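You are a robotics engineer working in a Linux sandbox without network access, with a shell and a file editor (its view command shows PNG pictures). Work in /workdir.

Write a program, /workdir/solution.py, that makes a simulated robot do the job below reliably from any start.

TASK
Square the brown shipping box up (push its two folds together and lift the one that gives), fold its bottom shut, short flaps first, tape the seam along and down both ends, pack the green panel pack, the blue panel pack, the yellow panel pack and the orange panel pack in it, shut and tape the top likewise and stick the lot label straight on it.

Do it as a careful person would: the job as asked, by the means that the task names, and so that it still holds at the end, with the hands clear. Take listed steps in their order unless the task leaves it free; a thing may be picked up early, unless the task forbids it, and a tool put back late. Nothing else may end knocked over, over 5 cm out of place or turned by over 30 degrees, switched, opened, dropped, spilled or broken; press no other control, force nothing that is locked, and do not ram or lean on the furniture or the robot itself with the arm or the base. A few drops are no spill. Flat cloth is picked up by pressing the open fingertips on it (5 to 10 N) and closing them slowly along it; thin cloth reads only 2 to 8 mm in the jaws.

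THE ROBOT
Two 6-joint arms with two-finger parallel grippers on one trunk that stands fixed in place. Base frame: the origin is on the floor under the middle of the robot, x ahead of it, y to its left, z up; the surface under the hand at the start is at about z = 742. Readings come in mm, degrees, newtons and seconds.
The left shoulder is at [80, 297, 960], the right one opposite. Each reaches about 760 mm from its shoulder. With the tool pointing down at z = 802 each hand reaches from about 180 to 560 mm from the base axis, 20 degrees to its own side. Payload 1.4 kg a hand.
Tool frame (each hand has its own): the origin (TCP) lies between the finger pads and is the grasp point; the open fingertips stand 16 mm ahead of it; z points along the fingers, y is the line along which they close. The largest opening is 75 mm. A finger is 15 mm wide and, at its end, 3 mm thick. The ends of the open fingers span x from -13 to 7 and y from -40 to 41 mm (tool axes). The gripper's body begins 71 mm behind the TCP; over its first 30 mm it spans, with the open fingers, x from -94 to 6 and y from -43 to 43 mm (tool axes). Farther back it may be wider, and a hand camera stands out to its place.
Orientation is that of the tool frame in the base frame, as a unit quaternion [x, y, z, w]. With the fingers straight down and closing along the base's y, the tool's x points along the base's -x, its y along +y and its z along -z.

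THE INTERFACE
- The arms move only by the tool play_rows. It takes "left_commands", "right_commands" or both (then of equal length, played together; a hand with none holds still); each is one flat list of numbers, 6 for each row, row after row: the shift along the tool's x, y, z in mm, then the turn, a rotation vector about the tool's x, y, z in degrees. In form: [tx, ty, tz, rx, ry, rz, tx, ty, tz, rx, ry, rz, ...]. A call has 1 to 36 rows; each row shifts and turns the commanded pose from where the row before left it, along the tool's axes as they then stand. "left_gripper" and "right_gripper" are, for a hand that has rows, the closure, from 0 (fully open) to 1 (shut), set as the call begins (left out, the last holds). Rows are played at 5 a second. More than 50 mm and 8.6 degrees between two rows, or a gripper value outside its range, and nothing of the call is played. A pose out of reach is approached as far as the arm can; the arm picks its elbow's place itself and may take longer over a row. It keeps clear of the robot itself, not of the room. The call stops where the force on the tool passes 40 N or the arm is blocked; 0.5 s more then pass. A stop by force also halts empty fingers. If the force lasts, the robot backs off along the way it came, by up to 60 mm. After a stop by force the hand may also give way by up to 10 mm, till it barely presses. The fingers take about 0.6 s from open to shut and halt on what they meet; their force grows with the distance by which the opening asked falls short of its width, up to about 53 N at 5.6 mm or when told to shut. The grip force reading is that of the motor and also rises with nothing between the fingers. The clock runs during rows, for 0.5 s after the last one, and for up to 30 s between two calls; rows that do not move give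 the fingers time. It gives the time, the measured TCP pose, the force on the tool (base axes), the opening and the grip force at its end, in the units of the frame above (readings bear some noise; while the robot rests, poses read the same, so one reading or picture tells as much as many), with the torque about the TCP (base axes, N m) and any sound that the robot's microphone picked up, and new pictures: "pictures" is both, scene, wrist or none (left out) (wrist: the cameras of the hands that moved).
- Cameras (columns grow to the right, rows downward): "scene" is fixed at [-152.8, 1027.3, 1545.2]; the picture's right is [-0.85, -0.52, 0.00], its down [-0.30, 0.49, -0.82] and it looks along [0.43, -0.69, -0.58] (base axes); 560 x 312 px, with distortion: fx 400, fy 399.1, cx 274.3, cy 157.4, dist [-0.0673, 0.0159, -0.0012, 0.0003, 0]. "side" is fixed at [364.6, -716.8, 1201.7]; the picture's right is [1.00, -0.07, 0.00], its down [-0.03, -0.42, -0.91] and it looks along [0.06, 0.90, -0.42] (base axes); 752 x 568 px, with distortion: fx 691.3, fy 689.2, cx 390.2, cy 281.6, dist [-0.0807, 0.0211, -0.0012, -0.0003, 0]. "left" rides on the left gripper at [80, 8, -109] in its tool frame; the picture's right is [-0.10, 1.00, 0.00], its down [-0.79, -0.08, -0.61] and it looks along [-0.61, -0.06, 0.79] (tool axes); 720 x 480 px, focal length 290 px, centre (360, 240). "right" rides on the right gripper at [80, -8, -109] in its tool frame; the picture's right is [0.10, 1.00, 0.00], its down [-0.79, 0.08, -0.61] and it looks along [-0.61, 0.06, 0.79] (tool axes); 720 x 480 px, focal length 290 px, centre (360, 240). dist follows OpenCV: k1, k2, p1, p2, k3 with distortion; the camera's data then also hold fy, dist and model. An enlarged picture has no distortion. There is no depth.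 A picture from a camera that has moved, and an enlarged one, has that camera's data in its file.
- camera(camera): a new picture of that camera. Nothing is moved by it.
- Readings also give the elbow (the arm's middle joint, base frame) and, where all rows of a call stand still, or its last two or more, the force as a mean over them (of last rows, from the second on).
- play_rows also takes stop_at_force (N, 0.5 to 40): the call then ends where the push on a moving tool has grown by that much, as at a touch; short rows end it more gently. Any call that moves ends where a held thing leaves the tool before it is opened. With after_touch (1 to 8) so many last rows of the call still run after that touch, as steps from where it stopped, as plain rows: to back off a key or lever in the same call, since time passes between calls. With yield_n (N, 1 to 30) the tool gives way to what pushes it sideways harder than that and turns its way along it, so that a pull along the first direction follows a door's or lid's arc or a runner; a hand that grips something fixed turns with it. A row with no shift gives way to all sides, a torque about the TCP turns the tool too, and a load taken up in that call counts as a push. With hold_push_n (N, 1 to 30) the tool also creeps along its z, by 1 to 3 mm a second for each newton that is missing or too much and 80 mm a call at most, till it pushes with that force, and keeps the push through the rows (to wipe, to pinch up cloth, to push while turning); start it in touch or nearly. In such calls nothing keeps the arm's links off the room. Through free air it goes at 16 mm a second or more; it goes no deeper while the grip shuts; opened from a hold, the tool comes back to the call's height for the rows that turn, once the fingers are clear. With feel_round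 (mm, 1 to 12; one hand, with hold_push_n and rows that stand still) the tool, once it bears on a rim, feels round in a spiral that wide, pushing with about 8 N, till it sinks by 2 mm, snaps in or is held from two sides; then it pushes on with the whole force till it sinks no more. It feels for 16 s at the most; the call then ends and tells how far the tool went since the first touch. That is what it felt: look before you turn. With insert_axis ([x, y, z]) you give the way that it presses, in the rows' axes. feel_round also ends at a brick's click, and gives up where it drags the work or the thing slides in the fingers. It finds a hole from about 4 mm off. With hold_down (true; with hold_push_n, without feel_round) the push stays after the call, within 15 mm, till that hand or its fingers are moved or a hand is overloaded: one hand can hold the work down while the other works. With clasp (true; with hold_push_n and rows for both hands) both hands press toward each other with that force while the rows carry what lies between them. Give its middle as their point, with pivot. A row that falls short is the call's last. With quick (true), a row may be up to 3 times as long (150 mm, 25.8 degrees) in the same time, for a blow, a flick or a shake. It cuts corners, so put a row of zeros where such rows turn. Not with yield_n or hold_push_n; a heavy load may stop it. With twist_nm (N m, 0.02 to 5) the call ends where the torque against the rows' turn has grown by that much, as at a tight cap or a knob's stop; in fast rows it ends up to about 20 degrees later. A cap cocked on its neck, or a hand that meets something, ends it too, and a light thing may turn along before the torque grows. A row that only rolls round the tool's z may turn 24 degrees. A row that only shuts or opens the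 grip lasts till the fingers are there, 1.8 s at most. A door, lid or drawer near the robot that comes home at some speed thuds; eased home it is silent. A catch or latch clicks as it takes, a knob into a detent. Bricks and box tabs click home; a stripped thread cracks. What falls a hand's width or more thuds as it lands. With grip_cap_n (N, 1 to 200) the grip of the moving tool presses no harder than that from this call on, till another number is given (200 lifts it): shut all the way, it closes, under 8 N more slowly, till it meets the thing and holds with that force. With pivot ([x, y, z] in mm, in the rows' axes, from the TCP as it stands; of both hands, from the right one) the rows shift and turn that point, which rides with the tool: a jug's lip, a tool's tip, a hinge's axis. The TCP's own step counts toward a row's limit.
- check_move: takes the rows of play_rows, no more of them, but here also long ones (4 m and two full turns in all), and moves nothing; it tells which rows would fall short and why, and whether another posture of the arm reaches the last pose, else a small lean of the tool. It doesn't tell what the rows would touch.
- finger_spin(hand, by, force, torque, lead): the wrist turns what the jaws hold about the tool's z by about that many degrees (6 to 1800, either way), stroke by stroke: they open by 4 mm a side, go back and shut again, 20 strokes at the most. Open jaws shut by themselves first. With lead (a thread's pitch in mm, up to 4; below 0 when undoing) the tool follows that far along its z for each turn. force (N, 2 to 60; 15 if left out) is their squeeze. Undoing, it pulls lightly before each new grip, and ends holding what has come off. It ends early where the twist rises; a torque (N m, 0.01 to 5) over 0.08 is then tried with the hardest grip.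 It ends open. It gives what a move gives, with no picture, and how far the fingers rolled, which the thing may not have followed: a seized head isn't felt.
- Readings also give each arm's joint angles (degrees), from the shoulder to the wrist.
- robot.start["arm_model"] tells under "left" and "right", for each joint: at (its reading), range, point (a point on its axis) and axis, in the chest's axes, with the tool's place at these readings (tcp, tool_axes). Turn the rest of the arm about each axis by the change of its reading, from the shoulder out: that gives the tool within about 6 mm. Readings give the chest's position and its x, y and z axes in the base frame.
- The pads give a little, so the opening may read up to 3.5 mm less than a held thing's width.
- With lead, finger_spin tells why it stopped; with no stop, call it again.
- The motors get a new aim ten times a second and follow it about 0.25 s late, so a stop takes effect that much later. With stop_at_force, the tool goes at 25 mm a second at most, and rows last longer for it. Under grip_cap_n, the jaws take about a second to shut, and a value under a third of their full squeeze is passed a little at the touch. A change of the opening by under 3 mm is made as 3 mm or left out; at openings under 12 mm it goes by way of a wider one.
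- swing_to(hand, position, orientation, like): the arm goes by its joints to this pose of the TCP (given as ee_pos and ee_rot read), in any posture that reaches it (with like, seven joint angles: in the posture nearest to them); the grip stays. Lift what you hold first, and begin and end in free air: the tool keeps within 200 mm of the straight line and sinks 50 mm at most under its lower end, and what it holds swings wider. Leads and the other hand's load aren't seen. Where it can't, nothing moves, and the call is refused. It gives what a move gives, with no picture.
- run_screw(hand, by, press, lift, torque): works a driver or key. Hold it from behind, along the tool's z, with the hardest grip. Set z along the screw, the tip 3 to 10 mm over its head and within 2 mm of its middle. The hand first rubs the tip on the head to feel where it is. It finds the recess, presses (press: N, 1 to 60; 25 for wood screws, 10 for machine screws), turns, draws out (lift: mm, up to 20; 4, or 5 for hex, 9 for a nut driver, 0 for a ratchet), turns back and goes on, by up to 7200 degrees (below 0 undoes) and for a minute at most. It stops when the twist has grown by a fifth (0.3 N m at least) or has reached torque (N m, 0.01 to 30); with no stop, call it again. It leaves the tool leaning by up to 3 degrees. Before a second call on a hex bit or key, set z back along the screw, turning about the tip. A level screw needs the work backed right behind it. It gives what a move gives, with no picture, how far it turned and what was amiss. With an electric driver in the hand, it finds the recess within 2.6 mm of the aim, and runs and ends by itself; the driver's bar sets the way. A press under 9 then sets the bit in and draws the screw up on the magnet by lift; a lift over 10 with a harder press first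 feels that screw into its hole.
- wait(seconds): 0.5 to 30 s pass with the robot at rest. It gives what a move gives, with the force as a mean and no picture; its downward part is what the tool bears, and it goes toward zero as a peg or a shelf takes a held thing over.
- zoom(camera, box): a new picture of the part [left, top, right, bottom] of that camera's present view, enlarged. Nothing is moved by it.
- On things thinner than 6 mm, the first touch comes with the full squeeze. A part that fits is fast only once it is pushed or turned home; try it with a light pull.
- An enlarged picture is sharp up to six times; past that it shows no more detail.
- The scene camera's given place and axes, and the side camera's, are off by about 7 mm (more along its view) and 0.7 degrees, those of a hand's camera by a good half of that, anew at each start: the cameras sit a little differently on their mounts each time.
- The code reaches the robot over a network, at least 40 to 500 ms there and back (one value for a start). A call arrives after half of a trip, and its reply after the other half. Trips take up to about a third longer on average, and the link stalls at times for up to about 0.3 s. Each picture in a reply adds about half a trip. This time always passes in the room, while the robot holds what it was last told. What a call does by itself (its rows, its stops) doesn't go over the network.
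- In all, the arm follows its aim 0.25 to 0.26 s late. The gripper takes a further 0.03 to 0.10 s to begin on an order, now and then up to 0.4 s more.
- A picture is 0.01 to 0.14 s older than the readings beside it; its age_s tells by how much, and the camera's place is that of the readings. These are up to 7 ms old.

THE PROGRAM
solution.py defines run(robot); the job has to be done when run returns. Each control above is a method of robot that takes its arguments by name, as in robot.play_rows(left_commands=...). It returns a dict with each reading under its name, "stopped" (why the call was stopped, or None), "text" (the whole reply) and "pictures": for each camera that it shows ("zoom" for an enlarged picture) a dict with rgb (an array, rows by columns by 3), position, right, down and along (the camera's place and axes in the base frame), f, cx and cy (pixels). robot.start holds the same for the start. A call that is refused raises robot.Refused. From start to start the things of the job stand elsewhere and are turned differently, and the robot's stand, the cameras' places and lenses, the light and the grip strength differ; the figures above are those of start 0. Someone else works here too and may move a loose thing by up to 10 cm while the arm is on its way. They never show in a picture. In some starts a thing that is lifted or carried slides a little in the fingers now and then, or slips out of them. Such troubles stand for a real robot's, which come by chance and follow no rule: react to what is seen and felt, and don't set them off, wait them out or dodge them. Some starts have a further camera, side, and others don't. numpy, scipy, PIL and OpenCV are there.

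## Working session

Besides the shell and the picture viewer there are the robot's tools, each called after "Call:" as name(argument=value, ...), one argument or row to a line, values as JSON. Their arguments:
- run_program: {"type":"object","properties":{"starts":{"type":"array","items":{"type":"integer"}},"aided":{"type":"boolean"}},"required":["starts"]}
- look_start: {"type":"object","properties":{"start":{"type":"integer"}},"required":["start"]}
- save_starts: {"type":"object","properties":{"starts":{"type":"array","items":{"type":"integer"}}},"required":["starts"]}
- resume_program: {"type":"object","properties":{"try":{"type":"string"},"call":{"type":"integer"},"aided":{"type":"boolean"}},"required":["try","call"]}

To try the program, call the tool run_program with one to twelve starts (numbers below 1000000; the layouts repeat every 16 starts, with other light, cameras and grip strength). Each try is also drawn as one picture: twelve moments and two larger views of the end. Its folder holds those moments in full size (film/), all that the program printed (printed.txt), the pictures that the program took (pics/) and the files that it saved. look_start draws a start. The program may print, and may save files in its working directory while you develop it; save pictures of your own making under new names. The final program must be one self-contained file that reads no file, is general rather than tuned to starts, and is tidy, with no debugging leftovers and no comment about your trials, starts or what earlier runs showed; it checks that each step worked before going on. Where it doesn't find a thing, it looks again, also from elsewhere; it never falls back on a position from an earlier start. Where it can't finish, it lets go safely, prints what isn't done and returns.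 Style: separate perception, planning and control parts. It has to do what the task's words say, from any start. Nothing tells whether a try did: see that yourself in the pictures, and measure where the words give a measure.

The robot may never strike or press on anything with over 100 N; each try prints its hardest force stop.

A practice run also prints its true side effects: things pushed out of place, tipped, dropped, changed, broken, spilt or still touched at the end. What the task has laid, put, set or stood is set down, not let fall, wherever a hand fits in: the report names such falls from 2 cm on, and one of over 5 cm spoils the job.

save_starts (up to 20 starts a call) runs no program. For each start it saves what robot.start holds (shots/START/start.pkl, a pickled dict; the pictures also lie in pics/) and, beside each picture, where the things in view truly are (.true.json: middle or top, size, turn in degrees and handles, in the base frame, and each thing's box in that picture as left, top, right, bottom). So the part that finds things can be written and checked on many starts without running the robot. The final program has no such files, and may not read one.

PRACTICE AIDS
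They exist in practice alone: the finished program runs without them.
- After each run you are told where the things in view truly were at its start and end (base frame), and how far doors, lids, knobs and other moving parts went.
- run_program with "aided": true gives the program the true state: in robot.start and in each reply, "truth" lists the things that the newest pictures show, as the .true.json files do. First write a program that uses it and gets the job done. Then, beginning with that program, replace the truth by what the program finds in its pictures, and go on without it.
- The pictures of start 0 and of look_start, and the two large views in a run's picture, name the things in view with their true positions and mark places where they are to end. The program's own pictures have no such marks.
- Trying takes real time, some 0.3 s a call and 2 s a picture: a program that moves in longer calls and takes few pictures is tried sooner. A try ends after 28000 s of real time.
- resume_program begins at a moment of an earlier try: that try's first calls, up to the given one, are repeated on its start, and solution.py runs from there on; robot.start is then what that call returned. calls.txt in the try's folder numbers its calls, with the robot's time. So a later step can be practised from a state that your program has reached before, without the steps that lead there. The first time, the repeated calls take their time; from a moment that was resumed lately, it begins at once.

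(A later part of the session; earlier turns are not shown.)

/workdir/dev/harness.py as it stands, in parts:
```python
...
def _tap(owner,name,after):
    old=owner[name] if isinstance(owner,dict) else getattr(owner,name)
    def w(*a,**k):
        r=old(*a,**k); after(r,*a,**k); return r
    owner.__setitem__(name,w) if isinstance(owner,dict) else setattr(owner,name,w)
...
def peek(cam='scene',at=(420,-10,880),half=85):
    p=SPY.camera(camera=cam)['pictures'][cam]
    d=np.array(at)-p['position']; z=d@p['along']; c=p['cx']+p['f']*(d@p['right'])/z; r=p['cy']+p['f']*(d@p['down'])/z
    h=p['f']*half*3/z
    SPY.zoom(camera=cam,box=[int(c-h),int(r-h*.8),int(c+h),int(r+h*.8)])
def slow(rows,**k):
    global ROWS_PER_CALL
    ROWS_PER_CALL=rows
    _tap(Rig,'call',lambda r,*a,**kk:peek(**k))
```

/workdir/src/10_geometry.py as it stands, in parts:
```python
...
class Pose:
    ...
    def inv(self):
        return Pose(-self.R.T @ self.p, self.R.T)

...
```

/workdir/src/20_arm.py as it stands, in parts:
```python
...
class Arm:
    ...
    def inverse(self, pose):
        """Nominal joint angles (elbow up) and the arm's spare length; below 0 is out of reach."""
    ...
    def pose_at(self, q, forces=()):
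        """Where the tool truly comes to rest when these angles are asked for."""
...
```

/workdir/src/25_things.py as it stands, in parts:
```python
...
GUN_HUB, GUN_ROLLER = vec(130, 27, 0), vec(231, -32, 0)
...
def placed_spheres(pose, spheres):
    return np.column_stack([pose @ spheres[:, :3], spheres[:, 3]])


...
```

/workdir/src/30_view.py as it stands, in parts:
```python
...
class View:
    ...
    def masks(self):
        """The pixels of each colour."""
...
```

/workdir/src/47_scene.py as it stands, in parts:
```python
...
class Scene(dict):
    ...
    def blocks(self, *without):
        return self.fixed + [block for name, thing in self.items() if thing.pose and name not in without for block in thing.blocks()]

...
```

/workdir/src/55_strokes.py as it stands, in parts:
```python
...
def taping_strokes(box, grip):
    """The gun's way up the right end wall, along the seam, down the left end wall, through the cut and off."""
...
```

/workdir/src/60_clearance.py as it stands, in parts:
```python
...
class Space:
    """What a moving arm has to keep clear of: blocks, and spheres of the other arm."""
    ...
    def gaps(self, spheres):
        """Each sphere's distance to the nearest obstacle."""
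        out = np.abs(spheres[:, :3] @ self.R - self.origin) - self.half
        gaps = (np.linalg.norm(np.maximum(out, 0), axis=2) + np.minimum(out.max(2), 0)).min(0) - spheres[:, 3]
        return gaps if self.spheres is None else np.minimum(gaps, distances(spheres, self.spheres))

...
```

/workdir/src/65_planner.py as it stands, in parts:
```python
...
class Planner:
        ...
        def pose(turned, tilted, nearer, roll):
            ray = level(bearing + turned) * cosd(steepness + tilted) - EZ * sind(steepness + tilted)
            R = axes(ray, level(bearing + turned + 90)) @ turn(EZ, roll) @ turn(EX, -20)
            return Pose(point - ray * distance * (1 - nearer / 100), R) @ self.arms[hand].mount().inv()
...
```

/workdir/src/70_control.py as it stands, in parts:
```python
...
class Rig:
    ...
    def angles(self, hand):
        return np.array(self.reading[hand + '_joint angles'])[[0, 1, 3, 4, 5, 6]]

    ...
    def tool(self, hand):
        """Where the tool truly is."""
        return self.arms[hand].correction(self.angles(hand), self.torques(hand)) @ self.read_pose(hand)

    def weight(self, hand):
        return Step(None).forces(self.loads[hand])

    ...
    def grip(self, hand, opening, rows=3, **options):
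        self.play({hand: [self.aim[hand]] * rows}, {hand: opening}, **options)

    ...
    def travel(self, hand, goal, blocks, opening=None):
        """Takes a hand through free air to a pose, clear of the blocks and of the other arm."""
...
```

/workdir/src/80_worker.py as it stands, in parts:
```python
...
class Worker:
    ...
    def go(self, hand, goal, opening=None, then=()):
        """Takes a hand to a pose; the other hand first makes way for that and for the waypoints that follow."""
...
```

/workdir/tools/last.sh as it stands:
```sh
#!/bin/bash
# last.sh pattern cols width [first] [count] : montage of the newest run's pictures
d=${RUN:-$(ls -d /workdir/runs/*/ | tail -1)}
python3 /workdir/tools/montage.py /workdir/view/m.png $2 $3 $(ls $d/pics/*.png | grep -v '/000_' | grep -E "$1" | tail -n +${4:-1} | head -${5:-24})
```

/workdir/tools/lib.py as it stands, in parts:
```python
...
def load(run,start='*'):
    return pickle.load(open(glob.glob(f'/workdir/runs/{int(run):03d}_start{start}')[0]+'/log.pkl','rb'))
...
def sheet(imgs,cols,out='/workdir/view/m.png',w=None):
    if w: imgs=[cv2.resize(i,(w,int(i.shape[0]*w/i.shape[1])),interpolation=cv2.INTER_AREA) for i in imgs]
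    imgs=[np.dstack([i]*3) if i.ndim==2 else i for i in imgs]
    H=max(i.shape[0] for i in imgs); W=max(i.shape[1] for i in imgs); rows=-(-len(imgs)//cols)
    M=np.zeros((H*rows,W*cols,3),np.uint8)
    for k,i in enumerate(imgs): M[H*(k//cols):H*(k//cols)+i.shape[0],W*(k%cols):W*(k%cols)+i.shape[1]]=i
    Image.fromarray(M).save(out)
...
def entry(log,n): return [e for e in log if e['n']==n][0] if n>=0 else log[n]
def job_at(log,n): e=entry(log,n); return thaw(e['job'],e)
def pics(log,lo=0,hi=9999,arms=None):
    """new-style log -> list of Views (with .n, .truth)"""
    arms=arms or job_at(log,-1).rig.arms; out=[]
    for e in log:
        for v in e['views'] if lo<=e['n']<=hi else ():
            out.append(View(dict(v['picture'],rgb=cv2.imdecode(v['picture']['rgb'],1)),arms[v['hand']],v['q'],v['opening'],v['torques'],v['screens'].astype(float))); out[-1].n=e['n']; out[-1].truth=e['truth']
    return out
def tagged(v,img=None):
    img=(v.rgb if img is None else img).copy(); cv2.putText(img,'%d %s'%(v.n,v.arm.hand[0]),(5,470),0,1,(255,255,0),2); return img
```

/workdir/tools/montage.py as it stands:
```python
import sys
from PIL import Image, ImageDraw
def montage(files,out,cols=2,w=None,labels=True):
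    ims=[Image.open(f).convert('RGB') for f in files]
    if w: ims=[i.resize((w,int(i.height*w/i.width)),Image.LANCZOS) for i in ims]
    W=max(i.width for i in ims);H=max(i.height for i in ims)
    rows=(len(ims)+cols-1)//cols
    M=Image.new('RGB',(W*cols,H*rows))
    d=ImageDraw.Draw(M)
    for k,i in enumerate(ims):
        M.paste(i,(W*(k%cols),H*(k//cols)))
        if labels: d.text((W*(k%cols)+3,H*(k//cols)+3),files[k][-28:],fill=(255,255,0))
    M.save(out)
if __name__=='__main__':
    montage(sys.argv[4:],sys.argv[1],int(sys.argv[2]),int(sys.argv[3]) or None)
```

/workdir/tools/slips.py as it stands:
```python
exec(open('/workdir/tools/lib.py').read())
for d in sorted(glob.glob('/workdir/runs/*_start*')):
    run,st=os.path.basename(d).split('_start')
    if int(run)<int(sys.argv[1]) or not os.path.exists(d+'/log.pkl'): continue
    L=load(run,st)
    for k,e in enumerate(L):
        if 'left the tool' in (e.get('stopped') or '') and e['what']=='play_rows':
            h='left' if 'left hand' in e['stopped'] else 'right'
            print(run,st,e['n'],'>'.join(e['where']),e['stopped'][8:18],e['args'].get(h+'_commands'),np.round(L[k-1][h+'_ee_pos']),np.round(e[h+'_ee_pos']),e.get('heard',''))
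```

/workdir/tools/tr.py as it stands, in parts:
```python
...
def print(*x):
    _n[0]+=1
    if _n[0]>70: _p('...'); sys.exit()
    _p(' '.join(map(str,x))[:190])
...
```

Call:
resume_program(
  try="090_start170",
  call=317,
  aided=true,
)

```text
start 170: the program ran to its end; ended at 686 s after 57 calls; force stops 0; side effects: none; picture: runs/098_start170/film.png
truly, at the start (base frame, mm): brown shipping box middle [486.0, 90.0, 744.0], turned -81.0 degrees; green panel pack middle [336.0, 258.0, 761.0], turned 88.0 degrees; brown shipping box inside top [442.0, 83.0, 820.0], turned -81.0 degrees; blue panel pack middle [649.0, 292.0, 760.0], turned 0.0 degrees; yellow panel pack middle [384.0, -229.0, 761.0], turned -80.0 degrees; orange panel pack middle [565.0, -235.0, 760.0], turned 22.0 degrees; lot label middle [537.0, 397.0, 815.0], turned -48.0 degrees; brown shipping box back bottom flap middle [421.0, -71.0, 753.0], turned to 0.0 degrees (shut 90.0, open 0.0); brown shipping box left bottom flap middle [396.0, 112.0, 750.0], turned to 0.0 degrees (shut 90.0, open 0.0); brown shipping box right bottom flap middle [430.0, -106.0, 746.0], turned to -0.0 degrees (shut 90.0, open 0.0); brown shipping box front bottom flap middle [398.0, 77.0, 744.0], turned to 0.0 degrees (shut 90.0, open 0.0); brown shipping box left wall middle [480.0, 125.0, 750.0], turned to 2.0 degrees (shut 90.0, open 0.0); brown shipping box back wall middle [509.0, -58.0, 753.0], turned to 178.0 degrees (shut 90.0, open 0.0); brown shipping box right wall middle [514.0, -93.0, 746.0], turned to 2.0 degrees (shut 90.0, open 0.0); brown shipping box left top flap middle [564.0, 138.0, 750.0], turned to 0.0 degrees (shut 90.0, open 0.0); label feeder middle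 [565.0, 422.0, 777.0], turned -48.0 degrees
truly, at the end (base frame, mm): brown shipping box middle [495.0, -18.0, 795.0], turned -95.0 degrees; green panel pack middle [446.0, -10.0, 768.0], turned 85.0 degrees; brown shipping box inside top [419.0, -11.0, 750.0], turned -95.0 degrees; blue panel pack middle [386.0, -5.0, 768.0], turned -94.0 degrees; yellow panel pack middle [382.0, -275.0, 760.0], turned -86.0 degrees; orange panel pack middle [565.0, -235.0, 760.0], turned 22.0 degrees; lot label middle [537.0, 397.0, 815.0], turned -48.0 degrees; brown shipping box back top flap middle [340.0, -11.0, 883.0], turned to -1.0 degrees (shut 90.0, open 0.0); brown shipping box front top flap middle [494.0, -18.0, 884.0], turned to 1.2 degrees (shut 90.0, open 0.0); brown shipping box left top flap middle [427.0, 98.0, 880.0], turned to -1.3 degrees (shut 90.0, open 0.0); brown shipping box right top flap middle [409.0, -126.0, 880.0], turned to -0.0 degrees (shut 90.0, open 0.0); brown shipping box back wall middle [342.0, -11.0, 794.0], turned to 92.6 degrees (shut 90.0, open 0.0); brown shipping box left wall middle [427.0, 97.0, 795.0], turned to 87.4 degrees (shut 90.0, open 0.0); brown shipping box right wall middle [409.0, -126.0, 795.0], turned to 87.4 degrees (shut 90.0, open 0.0); brown shipping box back bottom flap middle [380.0, -15.0, 744.0], turned to 89.7 degrees (shut 90.0, open 0.0); brown shipping box left bottom flap middle [426.0, 59.0, 748.0], turned to 89.9 degrees (shut 90.0, open 0.0)
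truly, parts that move: brown shipping box back bottom flap turns from 90 (shut) to 0 (open) degrees: 0 at the start, -1.5 to 90.4 on the way, 89.7 at the end; brown shipping box left bottom flap turns from 90 (shut) to 0 (open) degrees: 0 at the start, 0 to 169.5 on the way, 89.9 at the end; brown shipping box right bottom flap turns from 90 (shut) to 0 (open) degrees: -0 at the start, -0 to 169.5 on the way, 90 at the end; brown shipping box front bottom flap turns from 90 (shut) to 0 (open) degrees: 0 at the start, -1.5 to 90.4 on the way, 90.3 at the end; brown shipping box left wall turns from 90 (shut) to 0 (open) degrees: 2 at the start, 2 to 135 on the way, 87.4 at the end; brown shipping box back wall turns from 90 (shut) to 0 (open) degrees: 178 at the start, 45 to 178 on the way, 92.6 at the end; brown shipping box right wall turns from 90 (shut) to 0 (open) degrees: 2 at the start, 2 to 135 on the way, 87.4 at the end; brown shipping box left top flap turns from 90 (shut) to 0 (open) degrees: 0 at the start, -1.3 to 0 on the way, -1.3 at the end
[374] reached step 8 t 686.1
```

```bash
cd /workdir && python3 tools/tr.py 098 170 -t blue | tail -40 | cut -c1-200; cat > /tmp/a.py <<'E'
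exec(open('/workdir/tools/lib.py').read())
im=[]
for run,st in((90,165),(83,110)):
    log=load(run,st); n=log[-1]['n']
    vs=[v for v in pics(log,n-50,n) if v.arm.hand=='right']
    vs.sort(key=lambda v:-v.masks['red'].sum())
    im+=[tagged(v) for v in vs[:3]]; print(log[-1]['truth']['red tape gun'])
sheet(im,3,w=520)
E
python3 /tmp/a.py
```

```text
322 615s take_pack>take>look L   blue(723,288,760)y0 t0
323 615s move_pack>take_pack>take    
       see blue [728.4 286.1 779.3] 0.1 [] share 1.0 doubt 1.59 | need grip the blue panel pack 20.0
326 618s move_pack>take_pack>take    
       see blue [727.8 285.9 778.7] 0.2 [] share 1.0 doubt 2.4
334 628s take_pack>take>check_load    
       load True [-5.8  0.2 -1.9]
335 631s move_pack>take_pack>take L   blue(717,289,800)y0 t1
       need put the blue panel pack aside 20.0
336 634s set_down>go>travel L   blue(460,265,808)y39 t1
338 635s move_pack>set_down>check_load    
       load True [-6.9  0.3 -0.9]
339 637s put_in>move_pack>set_down L   blue(463,263,767)y39 t1
340 638s put_in>move_pack>set_down L   blue(465,262,761)y39 t2
342 641s set_down>release>grip L   blue(465,261,761)y39 t2
345 643s put_in>move_pack>set_down    
       see blue [462.5 261.3 780.6] 39.6 [] share 0.98 doubt 1.74 | need grip the blue panel pack 16.05
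348 646s put_in>take_pack>take    
       see blue [461.2 260.8 780.5] 39.4 [] share 1.0 doubt 1.18
352 654s take_pack>take>grip L   blue(464,263,761)y39 t2
354 655s take_pack>take>check_load    
       load True [-4.2  0.1 -5.3]
355 657s put_in>take_pack>take L   blue(462,263,813)y39 t2
358 660s put_in>see_box>watch_box    
       see box [417.  -13.8 843. ] -94.1 [-1.  -2.9 -3.9  6.5 -2.2] share 0.98 doubt 1.31
360 661s put_in>way_in>check_load    
       load True [-4.2  0.1 -5.4] | need reach into the box 20.0
362 671s put_in>go>travel L   blue(397,-2,957)y-96 t15
364 672s put_in>way_in>check_load    
       load True [-3.4  0.3 -1.8] | need reach into the box 20.0
365 676s pack>put_in L   blue(390,-2,816)y-94 t7
366 676s pack>put_in>settle L   blue(389,-4,812)y-94 t7
367 677s pack>put_in>settle L   blue(386,-3,810)y-94 t8
368 679s pack>put_in L   blue(389,-5,783)y-94 t7
369 680s pack>put_in L   blue(389,-5,773)y-94 t7
370 680s put_in>release>shift L   blue(389,-5,772)y-94 t7
371 682s put_in>release>grip L   blue(387,-6,768)y-94 t3
372 685s pack>put_in L   blue(386,-5,768)y-94 t3
374 686s pack>put_in    
       PRINT reached step 8 t 686.1
{'name': 'red tape gun', 'centre': [604.0, -352.0, 767.0], 'size': [307.0, 125.0, 58.0], 'yaw': 153.0, 'tilt': 176, 'foot_top_z': [727.0, 808.0], 'handles': [[679.0, -410.0, 761.0]]}
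{'name': 'red tape gun', 'centre': [584.0, -403.0, 767.0], 'size': [307.0, 125.0, 58.0], 'yaw': 107.0, 'tilt': 176, 'foot_top_z': [727.0, 808.0], 'handles': [[594.0, -497.0, 761.0]]}/tmp/a.py:6: RuntimeWarning: overflow encountered in scalar negative
  vs.sort(key=lambda v:-v.masks['red'].sum())
```

View /workdir/view/m.png

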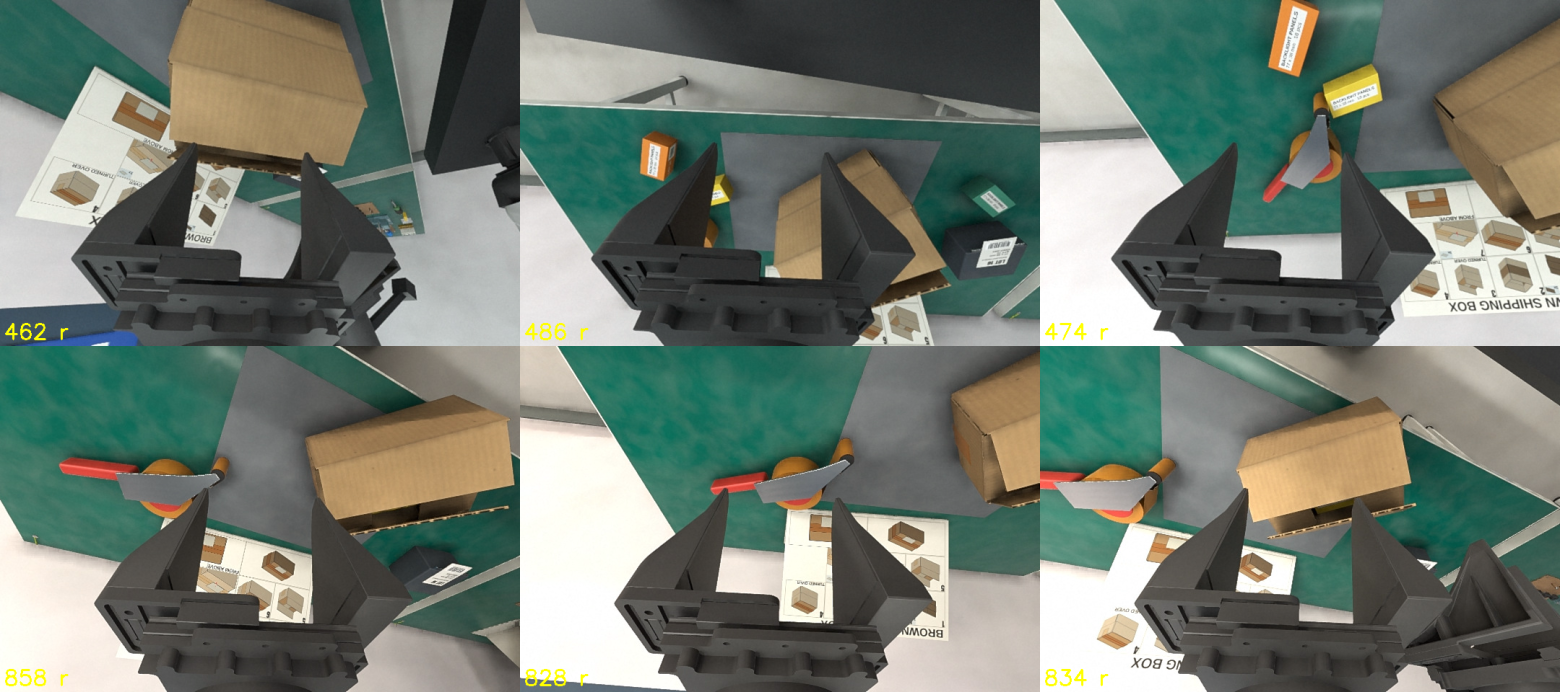

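```bash
cd /workdir && python3 tools/slips.py 72 | cut -c1-250 | head -40; cat > /tmp/a.py <<'E'
exec(open('/workdir/tools/lib.py').read())
for run,st in((90,165),(83,110)):
    log=load(run,st)
    k=[i for i,e in enumerate(log) if e.get('stopped') and 'left the tool' in e['stopped']][0]
    for e in log[k-3:k+2]: print(e['n'],e['time'],e['what'],e['where'][-3:],e['args'],np.array(e['right_ee_pos']),e['right_width'],e.get('stopped'),e.get('heard'))
E
python3 /tmp/a.py | cut -c1-330
```

```text
072 71 159 stand_up>move_box>make_room>move_pack>take_pack>take in row 7 ( 7 [314. 170. 772.] [313. 170. 828.] 
073 69 370 pack>go>travel in row 10  28 [ 354. -387.  829.] [ 457. -243.  940.] thud
073 94 337 pack>take_pack>take in row 7 ( 7 [419. 408. 777.] [418. 405. 832.] 
075 89 255 tape>turn_gun>set_down>go>travel in row 11  19 [ 383. -379.  821.] [ 371. -376.  831.] 
075 92 168 tape>turn_gun>take in row 8 ( 8 [ 426. -458.  768.] [ 431. -458.  828.] 
081 84 134 stand_up>move_box>make_room>move_pack>take_pack>take in row 4 ( 7 [383. 132. 777.] [382. 128. 802.] 
083 100 126 stand_up>move_box>make_room>move_pack>take_pack>take in row 4 ( 7 [307. 126. 777.] [302. 129. 797.] 
083 110 79 square>lay_sleeve_out>make_room>move_pack>take_pack>take in row 4 ( 7 [ 347. -403.  760.] [ 340. -400.  780.] 
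083 110 436 pack>take_pack>take in row 7 ( 7 [ 343. -371.  772.] [ 338. -369.  827.] 
083 110 599 tape>lay_tape>go>travel in row 28  30 [ 396. -513.  907.] [ 561. -188. 1063.] rip, snap, thud
083 111 584 recover in row 6 ( 7 [ 350. -457.  821.] [ 356. -466.  860.] 
083 96 351 pack>go>travel in row 6 ( 26 [ 318. -212.  829.] [ 365. -209.  892.] 
083 96 396 pack>go>travel in row 7 ( 25 [ 340. -212.  826.] [ 389. -212.  906.] 
084 132 136 stand_up>move_box>make_room>move_pack>take_pack>take in row 4 ( 7 [308. 127. 777.] [305. 131. 798.] 
084 134 306 pack>put_in>take_pack>take in row 7 ( 7 [477. 361. 774.] [474. 359. 830.] 
084 134 440 pack>put_in>take_pack>take in row 7 ( 7 [ 515. -333.  778.] [ 515. -333.  835.] 
084 137 320 pack>put_in>move_pack>take_pack>take in row 6 ( 7 [374. 298. 773.] [378. 298. 820.] 
084 141 282 pack>put_in>take_pack>take in row 7 ( 7 [421. 203. 774.] [422. 204. 828.] 
087 151 293 recover>set_down>go>travel in row 26  36 [ 225.  150. 1087.] [ 491. -194. 1015.] thud
087 163 372 pack>put_in>go>travel in row 6 ( 36 [236. 254. 829.] [250. 249. 912.] thud
090 165 208 tape>lay_tape>go>travel in row 33  33 [ 485. -484.  917.] [ 555. -154. 1129.] thud
090 169 414 pack>put_in>go>travel in row 11  36 [ 256. -256.  829.] [ 311. -224.  948.] thud
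090 179 383 pack>put_in>take_pack>take in row 7 ( 7 [277. 343. 774.] [275. 342. 831.] 
090 179 626 tape in row 7 ( 7 [ 246. -601.  824.] [ 254. -604.  923.] 
205 369.9 play_rows ['face', 'go', 'travel'] {'left_gripper': 0.0, 'left_commands': 1} [ 484.8 -484.4  917.3] 21.8 None None
206 370.7 play_rows ['see_box', 'watch_box', 'look'] {'left_commands': 1, 'pictures': 'wrist'} [ 484.8 -484.4  917.3] 21.8 None None
207 370.7 camera ['tape', 'see_box', 'watch_box'] {'camera': 'scene'} [ 484.8 -484.4  917.3] 21.8 None None
208 379.1 play_rows ['lay_tape', 'go', 'travel'] {'right_commands': 33} [ 554.7 -154.2 1129.3] 0.0 stopped in row 33 (right hand): the held thing left the tool; the commanded pose is now the measured one thud
209 380.9 play_rows ['recover'] {'left_commands': 6, 'right_commands': 6} [ 530.9 -178.  1136.4] 0.0 None None
76 151.2 play_rows ['take_pack', 'take', 'grip'] {'right_gripper': 1.0, 'right_commands': 5, 'grip_cap_n': 12} [ 346.9 -403.2  759.7] 50.2 None None
77 152.0 play_rows ['take', 'check_load', 'look'] {'right_commands': 1, 'pictures': 'wrist'} [ 346.9 -403.2  759.7] 50.2 None None
78 152.0 camera ['take_pack', 'take', 'check_load'] {'camera': 'scene'} [ 346.9 -403.2  759.7] 50.2 None None
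79 153.5 play_rows ['move_pack', 'take_pack', 'take'] {'right_commands': 7} [ 340.2 -400.3  779.6] 47.4 stopped in row 4 (right hand): the held thing left the tool; the commanded pose is now the measured one None
80 155.3 play_rows ['lay_sleeve_out', 'make_room', 'recover'] {'left_commands': 6, 'right_commands': 6} [ 326.3 -396.1  816.4] 47.4 None None
```

```bash
cd /workdir && cat > dev/x7.py <<'E'
def main(job):
    box=job.scene['box'].pose; rig=job.rig
    job.go('right', taping_strokes(box, rig.loads['right'].grip)['ready'][0])
    print(rig.reading['right_ee_pos'],rig.reading['right_width'])
    peek(at=(500,-150,930),half=100)
E
./build.py 90_165:207 dev/x7.py; sed -n 60,124p src/60_clearance.py
```

```text
resume 090_start165 call 207 step 4
        return gaps if self.spheres is None else np.minimum(gaps, distances(spheres, self.spheres))

    def arm_gaps(self, spheres):
        """The same for an arm's spheres, whose hand also has to keep off its own upper arm."""
        gaps = self.gaps(spheres)
        gaps[HAND_PART] = np.minimum(gaps[HAND_PART], distances(spheres[HAND_PART], spheres[UPPER_ARM_PART]))
        return gaps

    def clearance(self, body, q):
        return self.arm_gaps(body.spheres(q)).min()


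def find_route(body, space, start, goal):
    """Joint angles to pass, in straight joint moves, so as to get from start to goal with as wide a berth as there is."""
    for margin, widening in ((22, .25), (15, .08), (8, 0)):
        route = search_route(body, space, start, goal, margin, widening)
        if route:
            return route
    raise Setback('there is no free way for the %s arm' % body.arm.hand)


def search_route(body, space, start, goal, margin, widening):
    """Grows routes from both ends, whose clearance widens with the distance from them up to a margin; None if they never meet."""
    ends = [(s[:, :3], space.arm_gaps(s) - 2) for s in (body.spheres(start), body.spheres(goal))]
    weights = vec(7, 7, 6, 4, 3, 2)       # rough mm per degree

    def free(q):
        spheres = body.spheres(q)
        needs = [gaps + widening * np.linalg.norm(spheres[:, :3] - centres, axis=1) for centres, gaps in ends]
        return (space.arm_gaps(spheres) >= np.minimum(np.minimum(*needs), margin)).all()

    def passable(a, b):
        count = int(np.linalg.norm((b - a) * weights) / 14) + 1
        order = np.argsort(np.arange(count) * .618 % 1)[::-1]
        return all(free(a + (b - a) * (k + .5) / count) for k in order)

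    def shortened(route):
        if len(route) < 3:
            return route
        skip = next(k for k in range(len(route) - 1, 0, -1) if k == 1 or passable(route[0], route[k]))
        return route[:1] + shortened(route[skip:])

    if passable(start, goal):
        return [goal]
    random = np.random.default_rng(0)
    trees = [[[start]], [[goal]]]
    for attempt in range(1500):
        grown, other = trees[attempt % 2], trees[1 - attempt % 2]
        spread = vec(15, 20, 20, 25, 25, 25) * random.uniform(.2, 1 + attempt / 200)
        aim = start + (goal - start) * random.random() + spread * random.normal(size=6)
        if attempt % 50 < 2:
            aim = body.arm.angles_for(body.arm.pose_at(grown[0][0]).moved(EZ * 90))[0]
        aim = np.clip(aim, *(JOINT_RANGE + (4, -4)).T)
        branch = min(grown, key=lambda b: np.linalg.norm((b[-1] - aim) * weights))
        new = branch[-1] + (aim - branch[-1]) / max(1, np.linalg.norm((aim - branch[-1]) * weights) / random.uniform(40, 200))
        if not (free(new) and passable(branch[-1], new)):
            continue
        grown.append(branch + [new])
        for meeting in (other[0], min(other, key=lambda b: np.linalg.norm((b[-1] - new) * weights))):
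            if passable(new, meeting[-1]):
                route = grown[-1] + meeting[::-1]
                return shortened(route[::-1] if attempt % 2 else route)[1:]
    return None
```

Call:
resume_program(
  try="090_start165",
  call=207,
  aided=true,
)

```text
start 165: the program ran to its end; ended at 379 s after 1 calls; force stops 0; side effects: none; picture: runs/099_start165/film.png
truly, at the start (base frame, mm): brown shipping box middle [485.0, 28.0, 744.0], turned -90.0 degrees; green panel pack middle [349.0, 305.0, 760.0], turned 62.0 degrees; brown shipping box inside top [441.0, 28.0, 820.0], turned -90.0 degrees; blue panel pack middle [552.0, 241.0, 760.0], turned -32.0 degrees; yellow panel pack middle [434.0, -283.0, 761.0], turned 116.0 degrees; orange panel pack middle [535.0, -287.0, 760.0], turned 172.0 degrees; lot label middle [458.0, 355.0, 815.0], turned -66.0 degrees; brown shipping box back bottom flap middle [397.0, -122.0, 753.0], turned to 0.0 degrees (shut 90.0, open 0.0); brown shipping box back wall middle [486.0, -122.0, 753.0], turned to 178.0 degrees (shut 90.0, open 0.0); brown shipping box right wall middle [486.0, -157.0, 746.0], turned to 2.0 degrees (shut 90.0, open 0.0); brown shipping box front bottom flap middle [397.0, 28.0, 744.0], turned to 0.0 degrees (shut 90.0, open 0.0); brown shipping box left bottom flap middle [400.0, 63.0, 750.0], turned to 0.0 degrees (shut 90.0, open 0.0); brown shipping box back top flap middle [575.0, -121.0, 753.0], turned to 0.0 degrees (shut 90.0, open 0.0); brown shipping box left wall middle [485.0, 63.0, 750.0], turned to 2.0 degrees (shut 90.0, open 0.0); label feeder middle [493.0, 371.0, 777.0], turned -66.0 degrees; brown shipping box front top flap middle [574.0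, 29.0, 744.0], turned to 0.0 degrees (shut 90.0, open 0.0)
truly, at the end (base frame, mm): brown shipping box middle [296.0, 17.0, 868.0], turned -50.0 degrees; green panel pack middle [349.0, 305.0, 760.0], turned 62.0 degrees; brown shipping box inside top [354.0, 66.0, 913.0], turned -50.0 degrees; blue panel pack middle [552.0, 240.0, 760.0], turned -32.0 degrees; yellow panel pack middle [434.0, -283.0, 761.0], turned 116.0 degrees; orange panel pack middle [361.0, -383.0, 760.0], turned 165.0 degrees; lot label middle [458.0, 355.0, 815.0], turned -66.0 degrees; brown shipping box back bottom flap middle [395.0, 92.0, 945.0], turned to 48.3 degrees (shut 90.0, open 0.0); brown shipping box front bottom flap middle [318.0, 36.0, 943.0], turned to 50.4 degrees (shut 90.0, open 0.0); brown shipping box left bottom flap middle [307.0, 119.0, 914.0], turned to 92.2 degrees (shut 90.0, open 0.0); brown shipping box back wall middle [417.0, 111.0, 868.0], turned to 92.6 degrees (shut 90.0, open 0.0); brown shipping box left wall middle [284.0, 149.0, 868.0], turned to 87.4 degrees (shut 90.0, open 0.0); brown shipping box right wall middle [429.0, -22.0, 868.0], turned to 87.4 degrees (shut 90.0, open 0.0); brown shipping box back top flap middle [417.0, 111.0, 780.0], turned to -0.4 degrees (shut 90.0, open 0.0); brown shipping box left top flap middle [284.0, 149.0, 784.0], turned to 0.1 degrees (shut 90.0, open 0.0); brown shipping box front top flap middle [296.0, 17.0, 780.0], turned to 1.3 degrees (shut 90.0, open 0.0)
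truly, parts that move: brown shipping box back bottom flap turns from 90 (shut) to 0 (open) degrees: 0 at the start, 0 to 90.3 on the way, 48.3 at the end; brown shipping box back wall turns from 90 (shut) to 0 (open) degrees: 178 at the start, 45 to 178 on the way, 92.6 at the end; brown shipping box right wall turns from 90 (shut) to 0 (open) degrees: 2 at the start, 2 to 135 on the way, 87.4 at the end; brown shipping box front bottom flap turns from 90 (shut) to 0 (open) degrees: 0 at the start, 0 to 90.4 on the way, 50.4 at the end; brown shipping box left bottom flap turns from 90 (shut) to 0 (open) degrees: 0 at the start, 0 to 169.8 on the way, 92.2 at the end; brown shipping box back top flap turns from 90 (shut) to 0 (open) degrees: 0 at the start, -1.6 to 1.4 on the way, -0.4 at the end; brown shipping box left wall turns from 90 (shut) to 0 (open) degrees: 2 at the start, 2 to 135 on the way, 87.4 at the end; brown shipping box front top flap turns from 90 (shut) to 0 (open) degrees: 0 at the start, 0 to 2.9 on the way, 1.3 at the end
[208] EXC step 4 Setback('a move was stopped in row 33 (right hand): the held thing left the tool')
[208] ['main:2694', 'go:1959', 'travel:1893', 'sweep:1874', 'play:1802']
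```

```bash
cd /workdir && cat > dev/x7.py <<'E'
def main(job):
    box=job.scene['box'].pose; rig=job.rig
    slow(3,at=(520,-230,950),half=110)
    _tap(Rig,'call',lambda *a,**k:print(rig.reading['right_ee_pos'],rig.reading['right_width'],rig.angles('right'),rig.reading['right_force'],rig.reading['right_grasp_force']))
    job.go('right', taping_strokes(box, rig.loads['right'].grip)['ready'][0])
E
./build.py 90_165:207 dev/x7.py
```

```text
resume 090_start165 call 207 step 4
```

Call:
resume_program(
  try="090_start165",
  call=207,
  aided=true,
)

```text
start 165: the program ran to its end; ended at 387 s after 33 calls; force stops 0; side effects: lot gun is still touched; picture: runs/100_start165/film.png
truly, at the start (base frame, mm): brown shipping box middle [485.0, 28.0, 744.0], turned -90.0 degrees; green panel pack middle [349.0, 305.0, 760.0], turned 62.0 degrees; brown shipping box inside top [441.0, 28.0, 820.0], turned -90.0 degrees; blue panel pack middle [552.0, 241.0, 760.0], turned -32.0 degrees; yellow panel pack middle [434.0, -283.0, 761.0], turned 116.0 degrees; orange panel pack middle [535.0, -287.0, 760.0], turned 172.0 degrees; lot label middle [458.0, 355.0, 815.0], turned -66.0 degrees; brown shipping box back bottom flap middle [397.0, -122.0, 753.0], turned to 0.0 degrees (shut 90.0, open 0.0); brown shipping box back wall middle [486.0, -122.0, 753.0], turned to 178.0 degrees (shut 90.0, open 0.0); brown shipping box right wall middle [486.0, -157.0, 746.0], turned to 2.0 degrees (shut 90.0, open 0.0); brown shipping box front bottom flap middle [397.0, 28.0, 744.0], turned to 0.0 degrees (shut 90.0, open 0.0); brown shipping box left bottom flap middle [400.0, 63.0, 750.0], turned to 0.0 degrees (shut 90.0, open 0.0); brown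 shipping box back top flap middle [575.0, -121.0, 753.0], turned to 0.0 degrees (shut 90.0, open 0.0); brown shipping box left wall middle [485.0, 63.0, 750.0], turned to 2.0 degrees (shut 90.0, open 0.0); label feeder middle [493.0, 371.0, 777.0], turned -66.0 degrees; brown shipping box front top flap middle [574.0, 29.0, 744.0], turned to 0.0 degrees (shut 90.0, open 0.0)
truly, at the end (base frame, mm): brown shipping box middle [366.0, -55.0, 868.0], turned -45.0 degrees; green panel pack middle [349.0, 305.0, 760.0], turned 62.0 degrees; brown shipping box inside top [420.0, -1.0, 913.0], turned -45.0 degrees; blue panel pack middle [552.0, 240.0, 760.0], turned -32.0 degrees; yellow panel pack middle [434.0, -283.0, 761.0], turned 116.0 degrees; orange panel pack middle [361.0, -383.0, 760.0], turned 165.0 degrees; lot label middle [458.0, 355.0, 815.0], turned -66.0 degrees; red tape gun middle [577.0, -162.0, 1010.0], turned 124.0 degrees; brown shipping box left bottom flap middle [369.0, 48.0, 914.0], turned to 92.3 degrees (shut 90.0, open 0.0); brown shipping box back bottom flap middle [458.0, 29.0, 944.0], turned to 48.6 degrees (shut 90.0, open 0.0); brown shipping box front bottom flap middle [387.0, -34.0, 943.0], turned to 50.8 degrees (shut 90.0, open 0.0); brown shipping box left wall middle [343.0, 76.0, 868.0], turned to 87.4 degrees (shut 90.0, open 0.0); brown shipping box right bottom flap middle [476.0, -54.0, 914.0], turned to 91.9 degrees (shut 90.0, open 0.0); brown shipping box back wall middle [479.0, 49.0, 868.0], turned to 92.6 degrees (shut 90.0, open 0.0); brown shipping box right wall middle [502.0, -82.0, 868.0], turned to 87.4 degrees (shut 90.0, open 0.0); brown shipping box left top flap middle [343.0, 76.0, 784.0], turned to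 -0.0 degrees (shut 90.0, open 0.0)
truly, parts that move: brown shipping box back bottom flap turns from 90 (shut) to 0 (open) degrees: 0 at the start, 0 to 48.6 on the way, 48.6 at the end; brown shipping box back wall turns from 90 (shut) to 0 (open) degrees: 178 at the start, 92.6 to 178 on the way, 92.6 at the end; brown shipping box right wall turns from 90 (shut) to 0 (open) degrees: 2 at the start, 2 to 87.4 on the way, 87.4 at the end; brown shipping box front bottom flap turns from 90 (shut) to 0 (open) degrees: 0 at the start, 0 to 50.8 on the way, 50.8 at the end; brown shipping box left bottom flap turns from 90 (shut) to 0 (open) degrees: 0 at the start, 0 to 92.3 on the way, 92.3 at the end; brown shipping box back top flap turns from 90 (shut) to 0 (open) degrees: 0 at the start, 0 to 0 on the way, 0 at the end; brown shipping box left wall turns from 90 (shut) to 0 (open) degrees: 2 at the start, 2 to 87.4 on the way, 87.4 at the end; brown shipping box front top flap turns from 90 (shut) to 0 (open) degrees: 0 at the start, 0 to 0 on the way, 0 at the end
[210] [517.4, -464.4, 940.4] 21.8 [-25.4  32.8  73.7  57.9  88.6  96. ] [5.0, -1.7, -3.5] 55.3
[213] [545.7, -439.5, 966.1] 21.8 [-22.3  29.2  76.9  48.1  86.2  87.7] [4.5, -2.2, -2.2] 55.4
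[216] [568.6, -411.3, 997.2] 21.8 [-19.1  25.   80.8  37.6  83.8  79.5] [0.5, 1.2, -4.3] 55.2
[219] [585.1, -378.3, 1031.5] 21.8 [-15.8  20.9  84.4  27.6  81.   71.3] [4.9, -0.7, -3.0] 54.8
[222] [597.2, -345.8, 1069.3] 21.8 [-12.5  17.4  87.2  17.6  78.3  63.1] [1.1, -0.8, -3.7] 55.4
[225] [600.2, -310.9, 1108.6] 21.8 [-9.3 13.7 90.1  8.2 75.4 55.4] [3.7, -1.1, -3.2] 55.1
[228] [594.3, -276.9, 1148.7] 21.8 [-6.3  9.5 94.1 -2.5 72.3 47.4] [2.3, 0.4, -3.0] 55.0
[231] [582.0, -244.0, 1190.8] 21.8 [ -3.1   5.6  97.4 -12.6  69.7  40.1] [1.4, -0.1, -1.8] 55.0
[234] [567.9, -221.8, 1216.7] 21.8 [ -0.8   2.8 100.2 -19.6  68.2  35.2] [0.8, 0.5, -5.4] 55.2
[237] [568.9, -185.4, 1150.7] 21.8 [  1.6   7.5 108.7 -32.6  59.3  23.5] [0.5, 0.0, -1.4] 55.0
[240] [556.0, -154.4, 1087.9] 21.8 [  3.6  12.8 116.8 -46.4  49.9  12.4] [-0.1, 0.7, -2.6] 54.8
```

```bash
cd /workdir && tools/last.sh zoom 4 380
```

```text
(no output)
```

View /workdir/view/m.png

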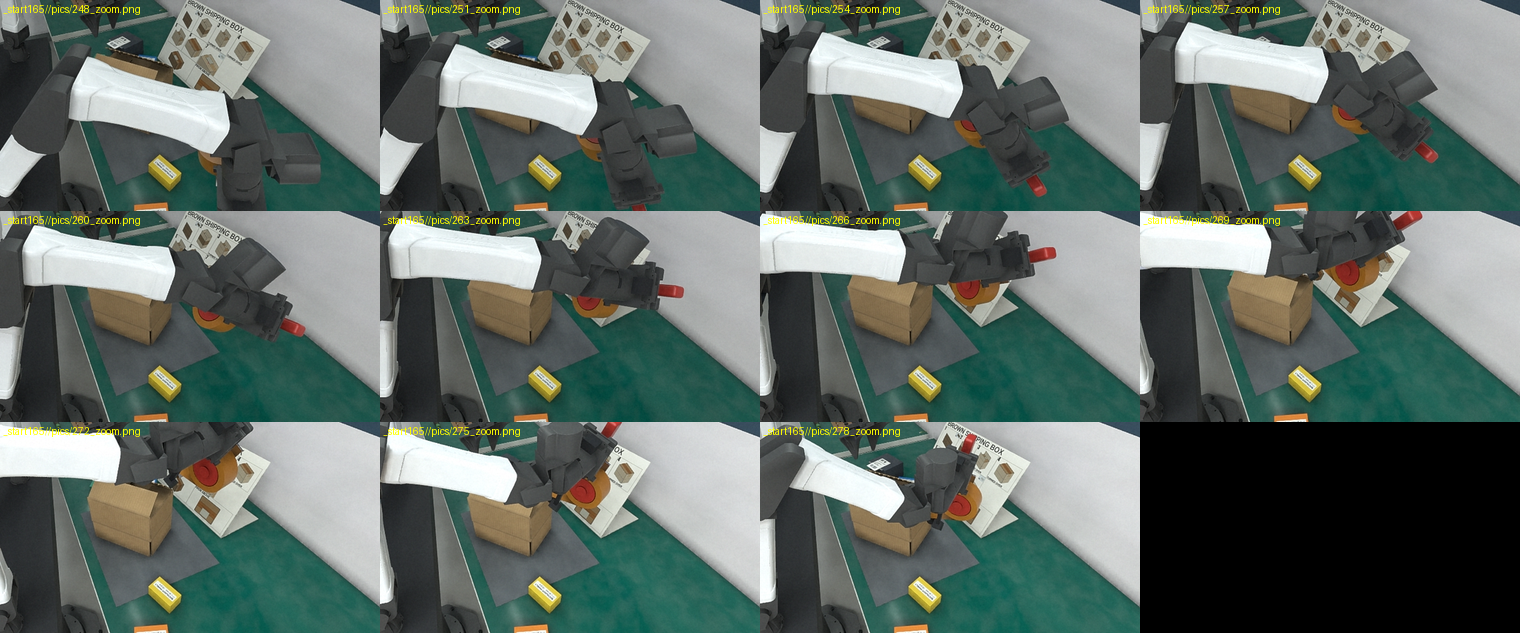

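```bash
cd /workdir && ls runs/099_start165/film; cat > /tmp/a.py <<'E'
exec(open('/workdir/tools/lib.py').read())
for run,st,n in((90,165,207),(83,110,598)):
    log=load(run,st); job=job_at(log,n); rig=job.rig; box=job.scene['box']
    print('true',entry(log,n)['truth']['box inside'],entry(log,n)['truth']['box']['yaw'],'seen',box.pose.p,box.pose.yaw,box.bulk)
    out=[]
    rig.play=lambda c,*a,**k: out.extend(c['right'])
    try: rig.travel('right',taping_strokes(box.pose, rig.loads['right'].grip)['ready'][0],job.scene.blocks())
    except Setback: pass
    arm=rig.arms['right']
    for k,p in list(enumerate(out))[-12:]:
        q=arm.inverse(p)[0]; tool=arm.pose_at(q,rig.weight('right')); sp=placed_spheres(tool,rig.loads['right'].spheres)
        print(k+1,tool.p,'roller in box',box.pose.inv()@(tool@rig.loads['right'].grip.inv()@GUN_ROLLER),'gap box %.0f card %.0f'%(Space(box.blocks()).gaps(sp).min(),Space(job.scene.fixed[2:3]).gaps(sp).min()))
E
python3 /tmp/a.py | cut -c1-330
```

```text
00_0s.png
01_18s.png
02_51s.png
03_68s.png
04_103s.png
05_121s.png
06_153s.png
07_180s.png
08_229s.png
09_270s.png
10_337s.png
11_379s.png
true {'name': 'brown shipping box inside', 'top': [420.0, -1.0, 913.0], 'size': [208.0, 138.0], 'yaw': -45.0} -45.0 seen [418.2   0.4 919. ] -44.93451253913582 [((226.0, 156.0, np.float64(228.85392608327322)), (0, 0, np.float64(-62.57303695836339)))]
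22 [ 602.5 -258.7 1132.4] roller in box [161.1   4.  113.3] gap box 58 card 249
23 [ 599.6 -247.8 1145.5] roller in box [157.4   5.3 115.4] gap box 58 card 249
24 [ 595.8 -236.9 1158.8] roller in box [154.5   7.  118.1] gap box 58 card 250
25 [ 591.1 -226.2 1172.2] roller in box [152.2   9.  121.5] gap box 60 card 252
26 [ 585.5 -215.6 1185.7] roller in box [150.5  11.4 125.7] gap box 63 card 254
27 [ 585.5 -215.6 1185.7] roller in box [150.5  11.4 125.7] gap box 63 card 254
28 [ 588.  -204.1 1163.3] roller in box [150.5  10.5  95.1] gap box 38 card 237
29 [ 588.5 -192.7 1141. ] roller in box [150.6   9.   65.3] gap box 22 card 221
30 [ 587.  -181.5 1119. ] roller in box [150.6   7.1  36.4] gap box 22 card 206
31 [ 583.6 -170.5 1097.4] roller in box [150.6   4.8   8.6] gap box 23 card 192
32 [ 578.4 -160.  1076.3] roller in box [150.4   2.4 -17.9] gap box 24 card 181
33 [ 571.3 -149.7 1055.9] roller in box [149.9  -0.1 -43. ] gap box 25 card 170
true {'name': 'brown shipping box inside', 'top': [389.0, -28.0, 750.0], 'size': [208.0, 138.0], 'yaw': -47.0} -47.0 seen [390.7 -37.3 844. ] -47.636091878297776 [((226.0, 156.0, np.float64(153.85392608327322)), (0, 0, np.float64(-25.07303695836339)))]
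19 [ 568.  -289.7  995.5] roller in box [ 267.3 -100.7  -24.3] gap box 143 card 160
20 [ 567.4 -272.9 1006.5] roller in box [250.5 -78.7 -15.9] gap box 123 card 160
21 [ 565.3 -256.2 1017.9] roller in box [232.4 -58.5  -6.1] gap box 104 card 162
22 [ 561.5 -239.4 1029.6] roller in box [212.9 -40.5   5. ] gap box 85 card 166
23 [ 555.9 -222.9 1041.5] roller in box [192.1 -24.9  17.1] gap box 65 card 172
24 [ 548.6 -206.6 1053.4] roller in box [170.2 -12.   29.9] gap box 44 card 181
25 [ 539.4 -190.8 1065.3] roller in box [147.2  -2.2  43.2] gap box 22 card 191
26 [ 539.4 -190.8 1065.3] roller in box [147.2  -2.2  43.2] gap box 22 card 191
27 [ 542.2 -190.9 1043.2] roller in box [149.7   0.2  20.9] gap box 24 card 177
28 [ 543.2 -191.  1021.5] roller in box [151.    1.4  -1. ] gap box 26 card 165
29 [ 542.4 -191.  1000.4] roller in box [151.    1.2 -22.4] gap box 26 card 154
30 [ 540.  -191.1  979.9] roller in box [150.   -0.1 -43. ] gap box 25 card 146
```

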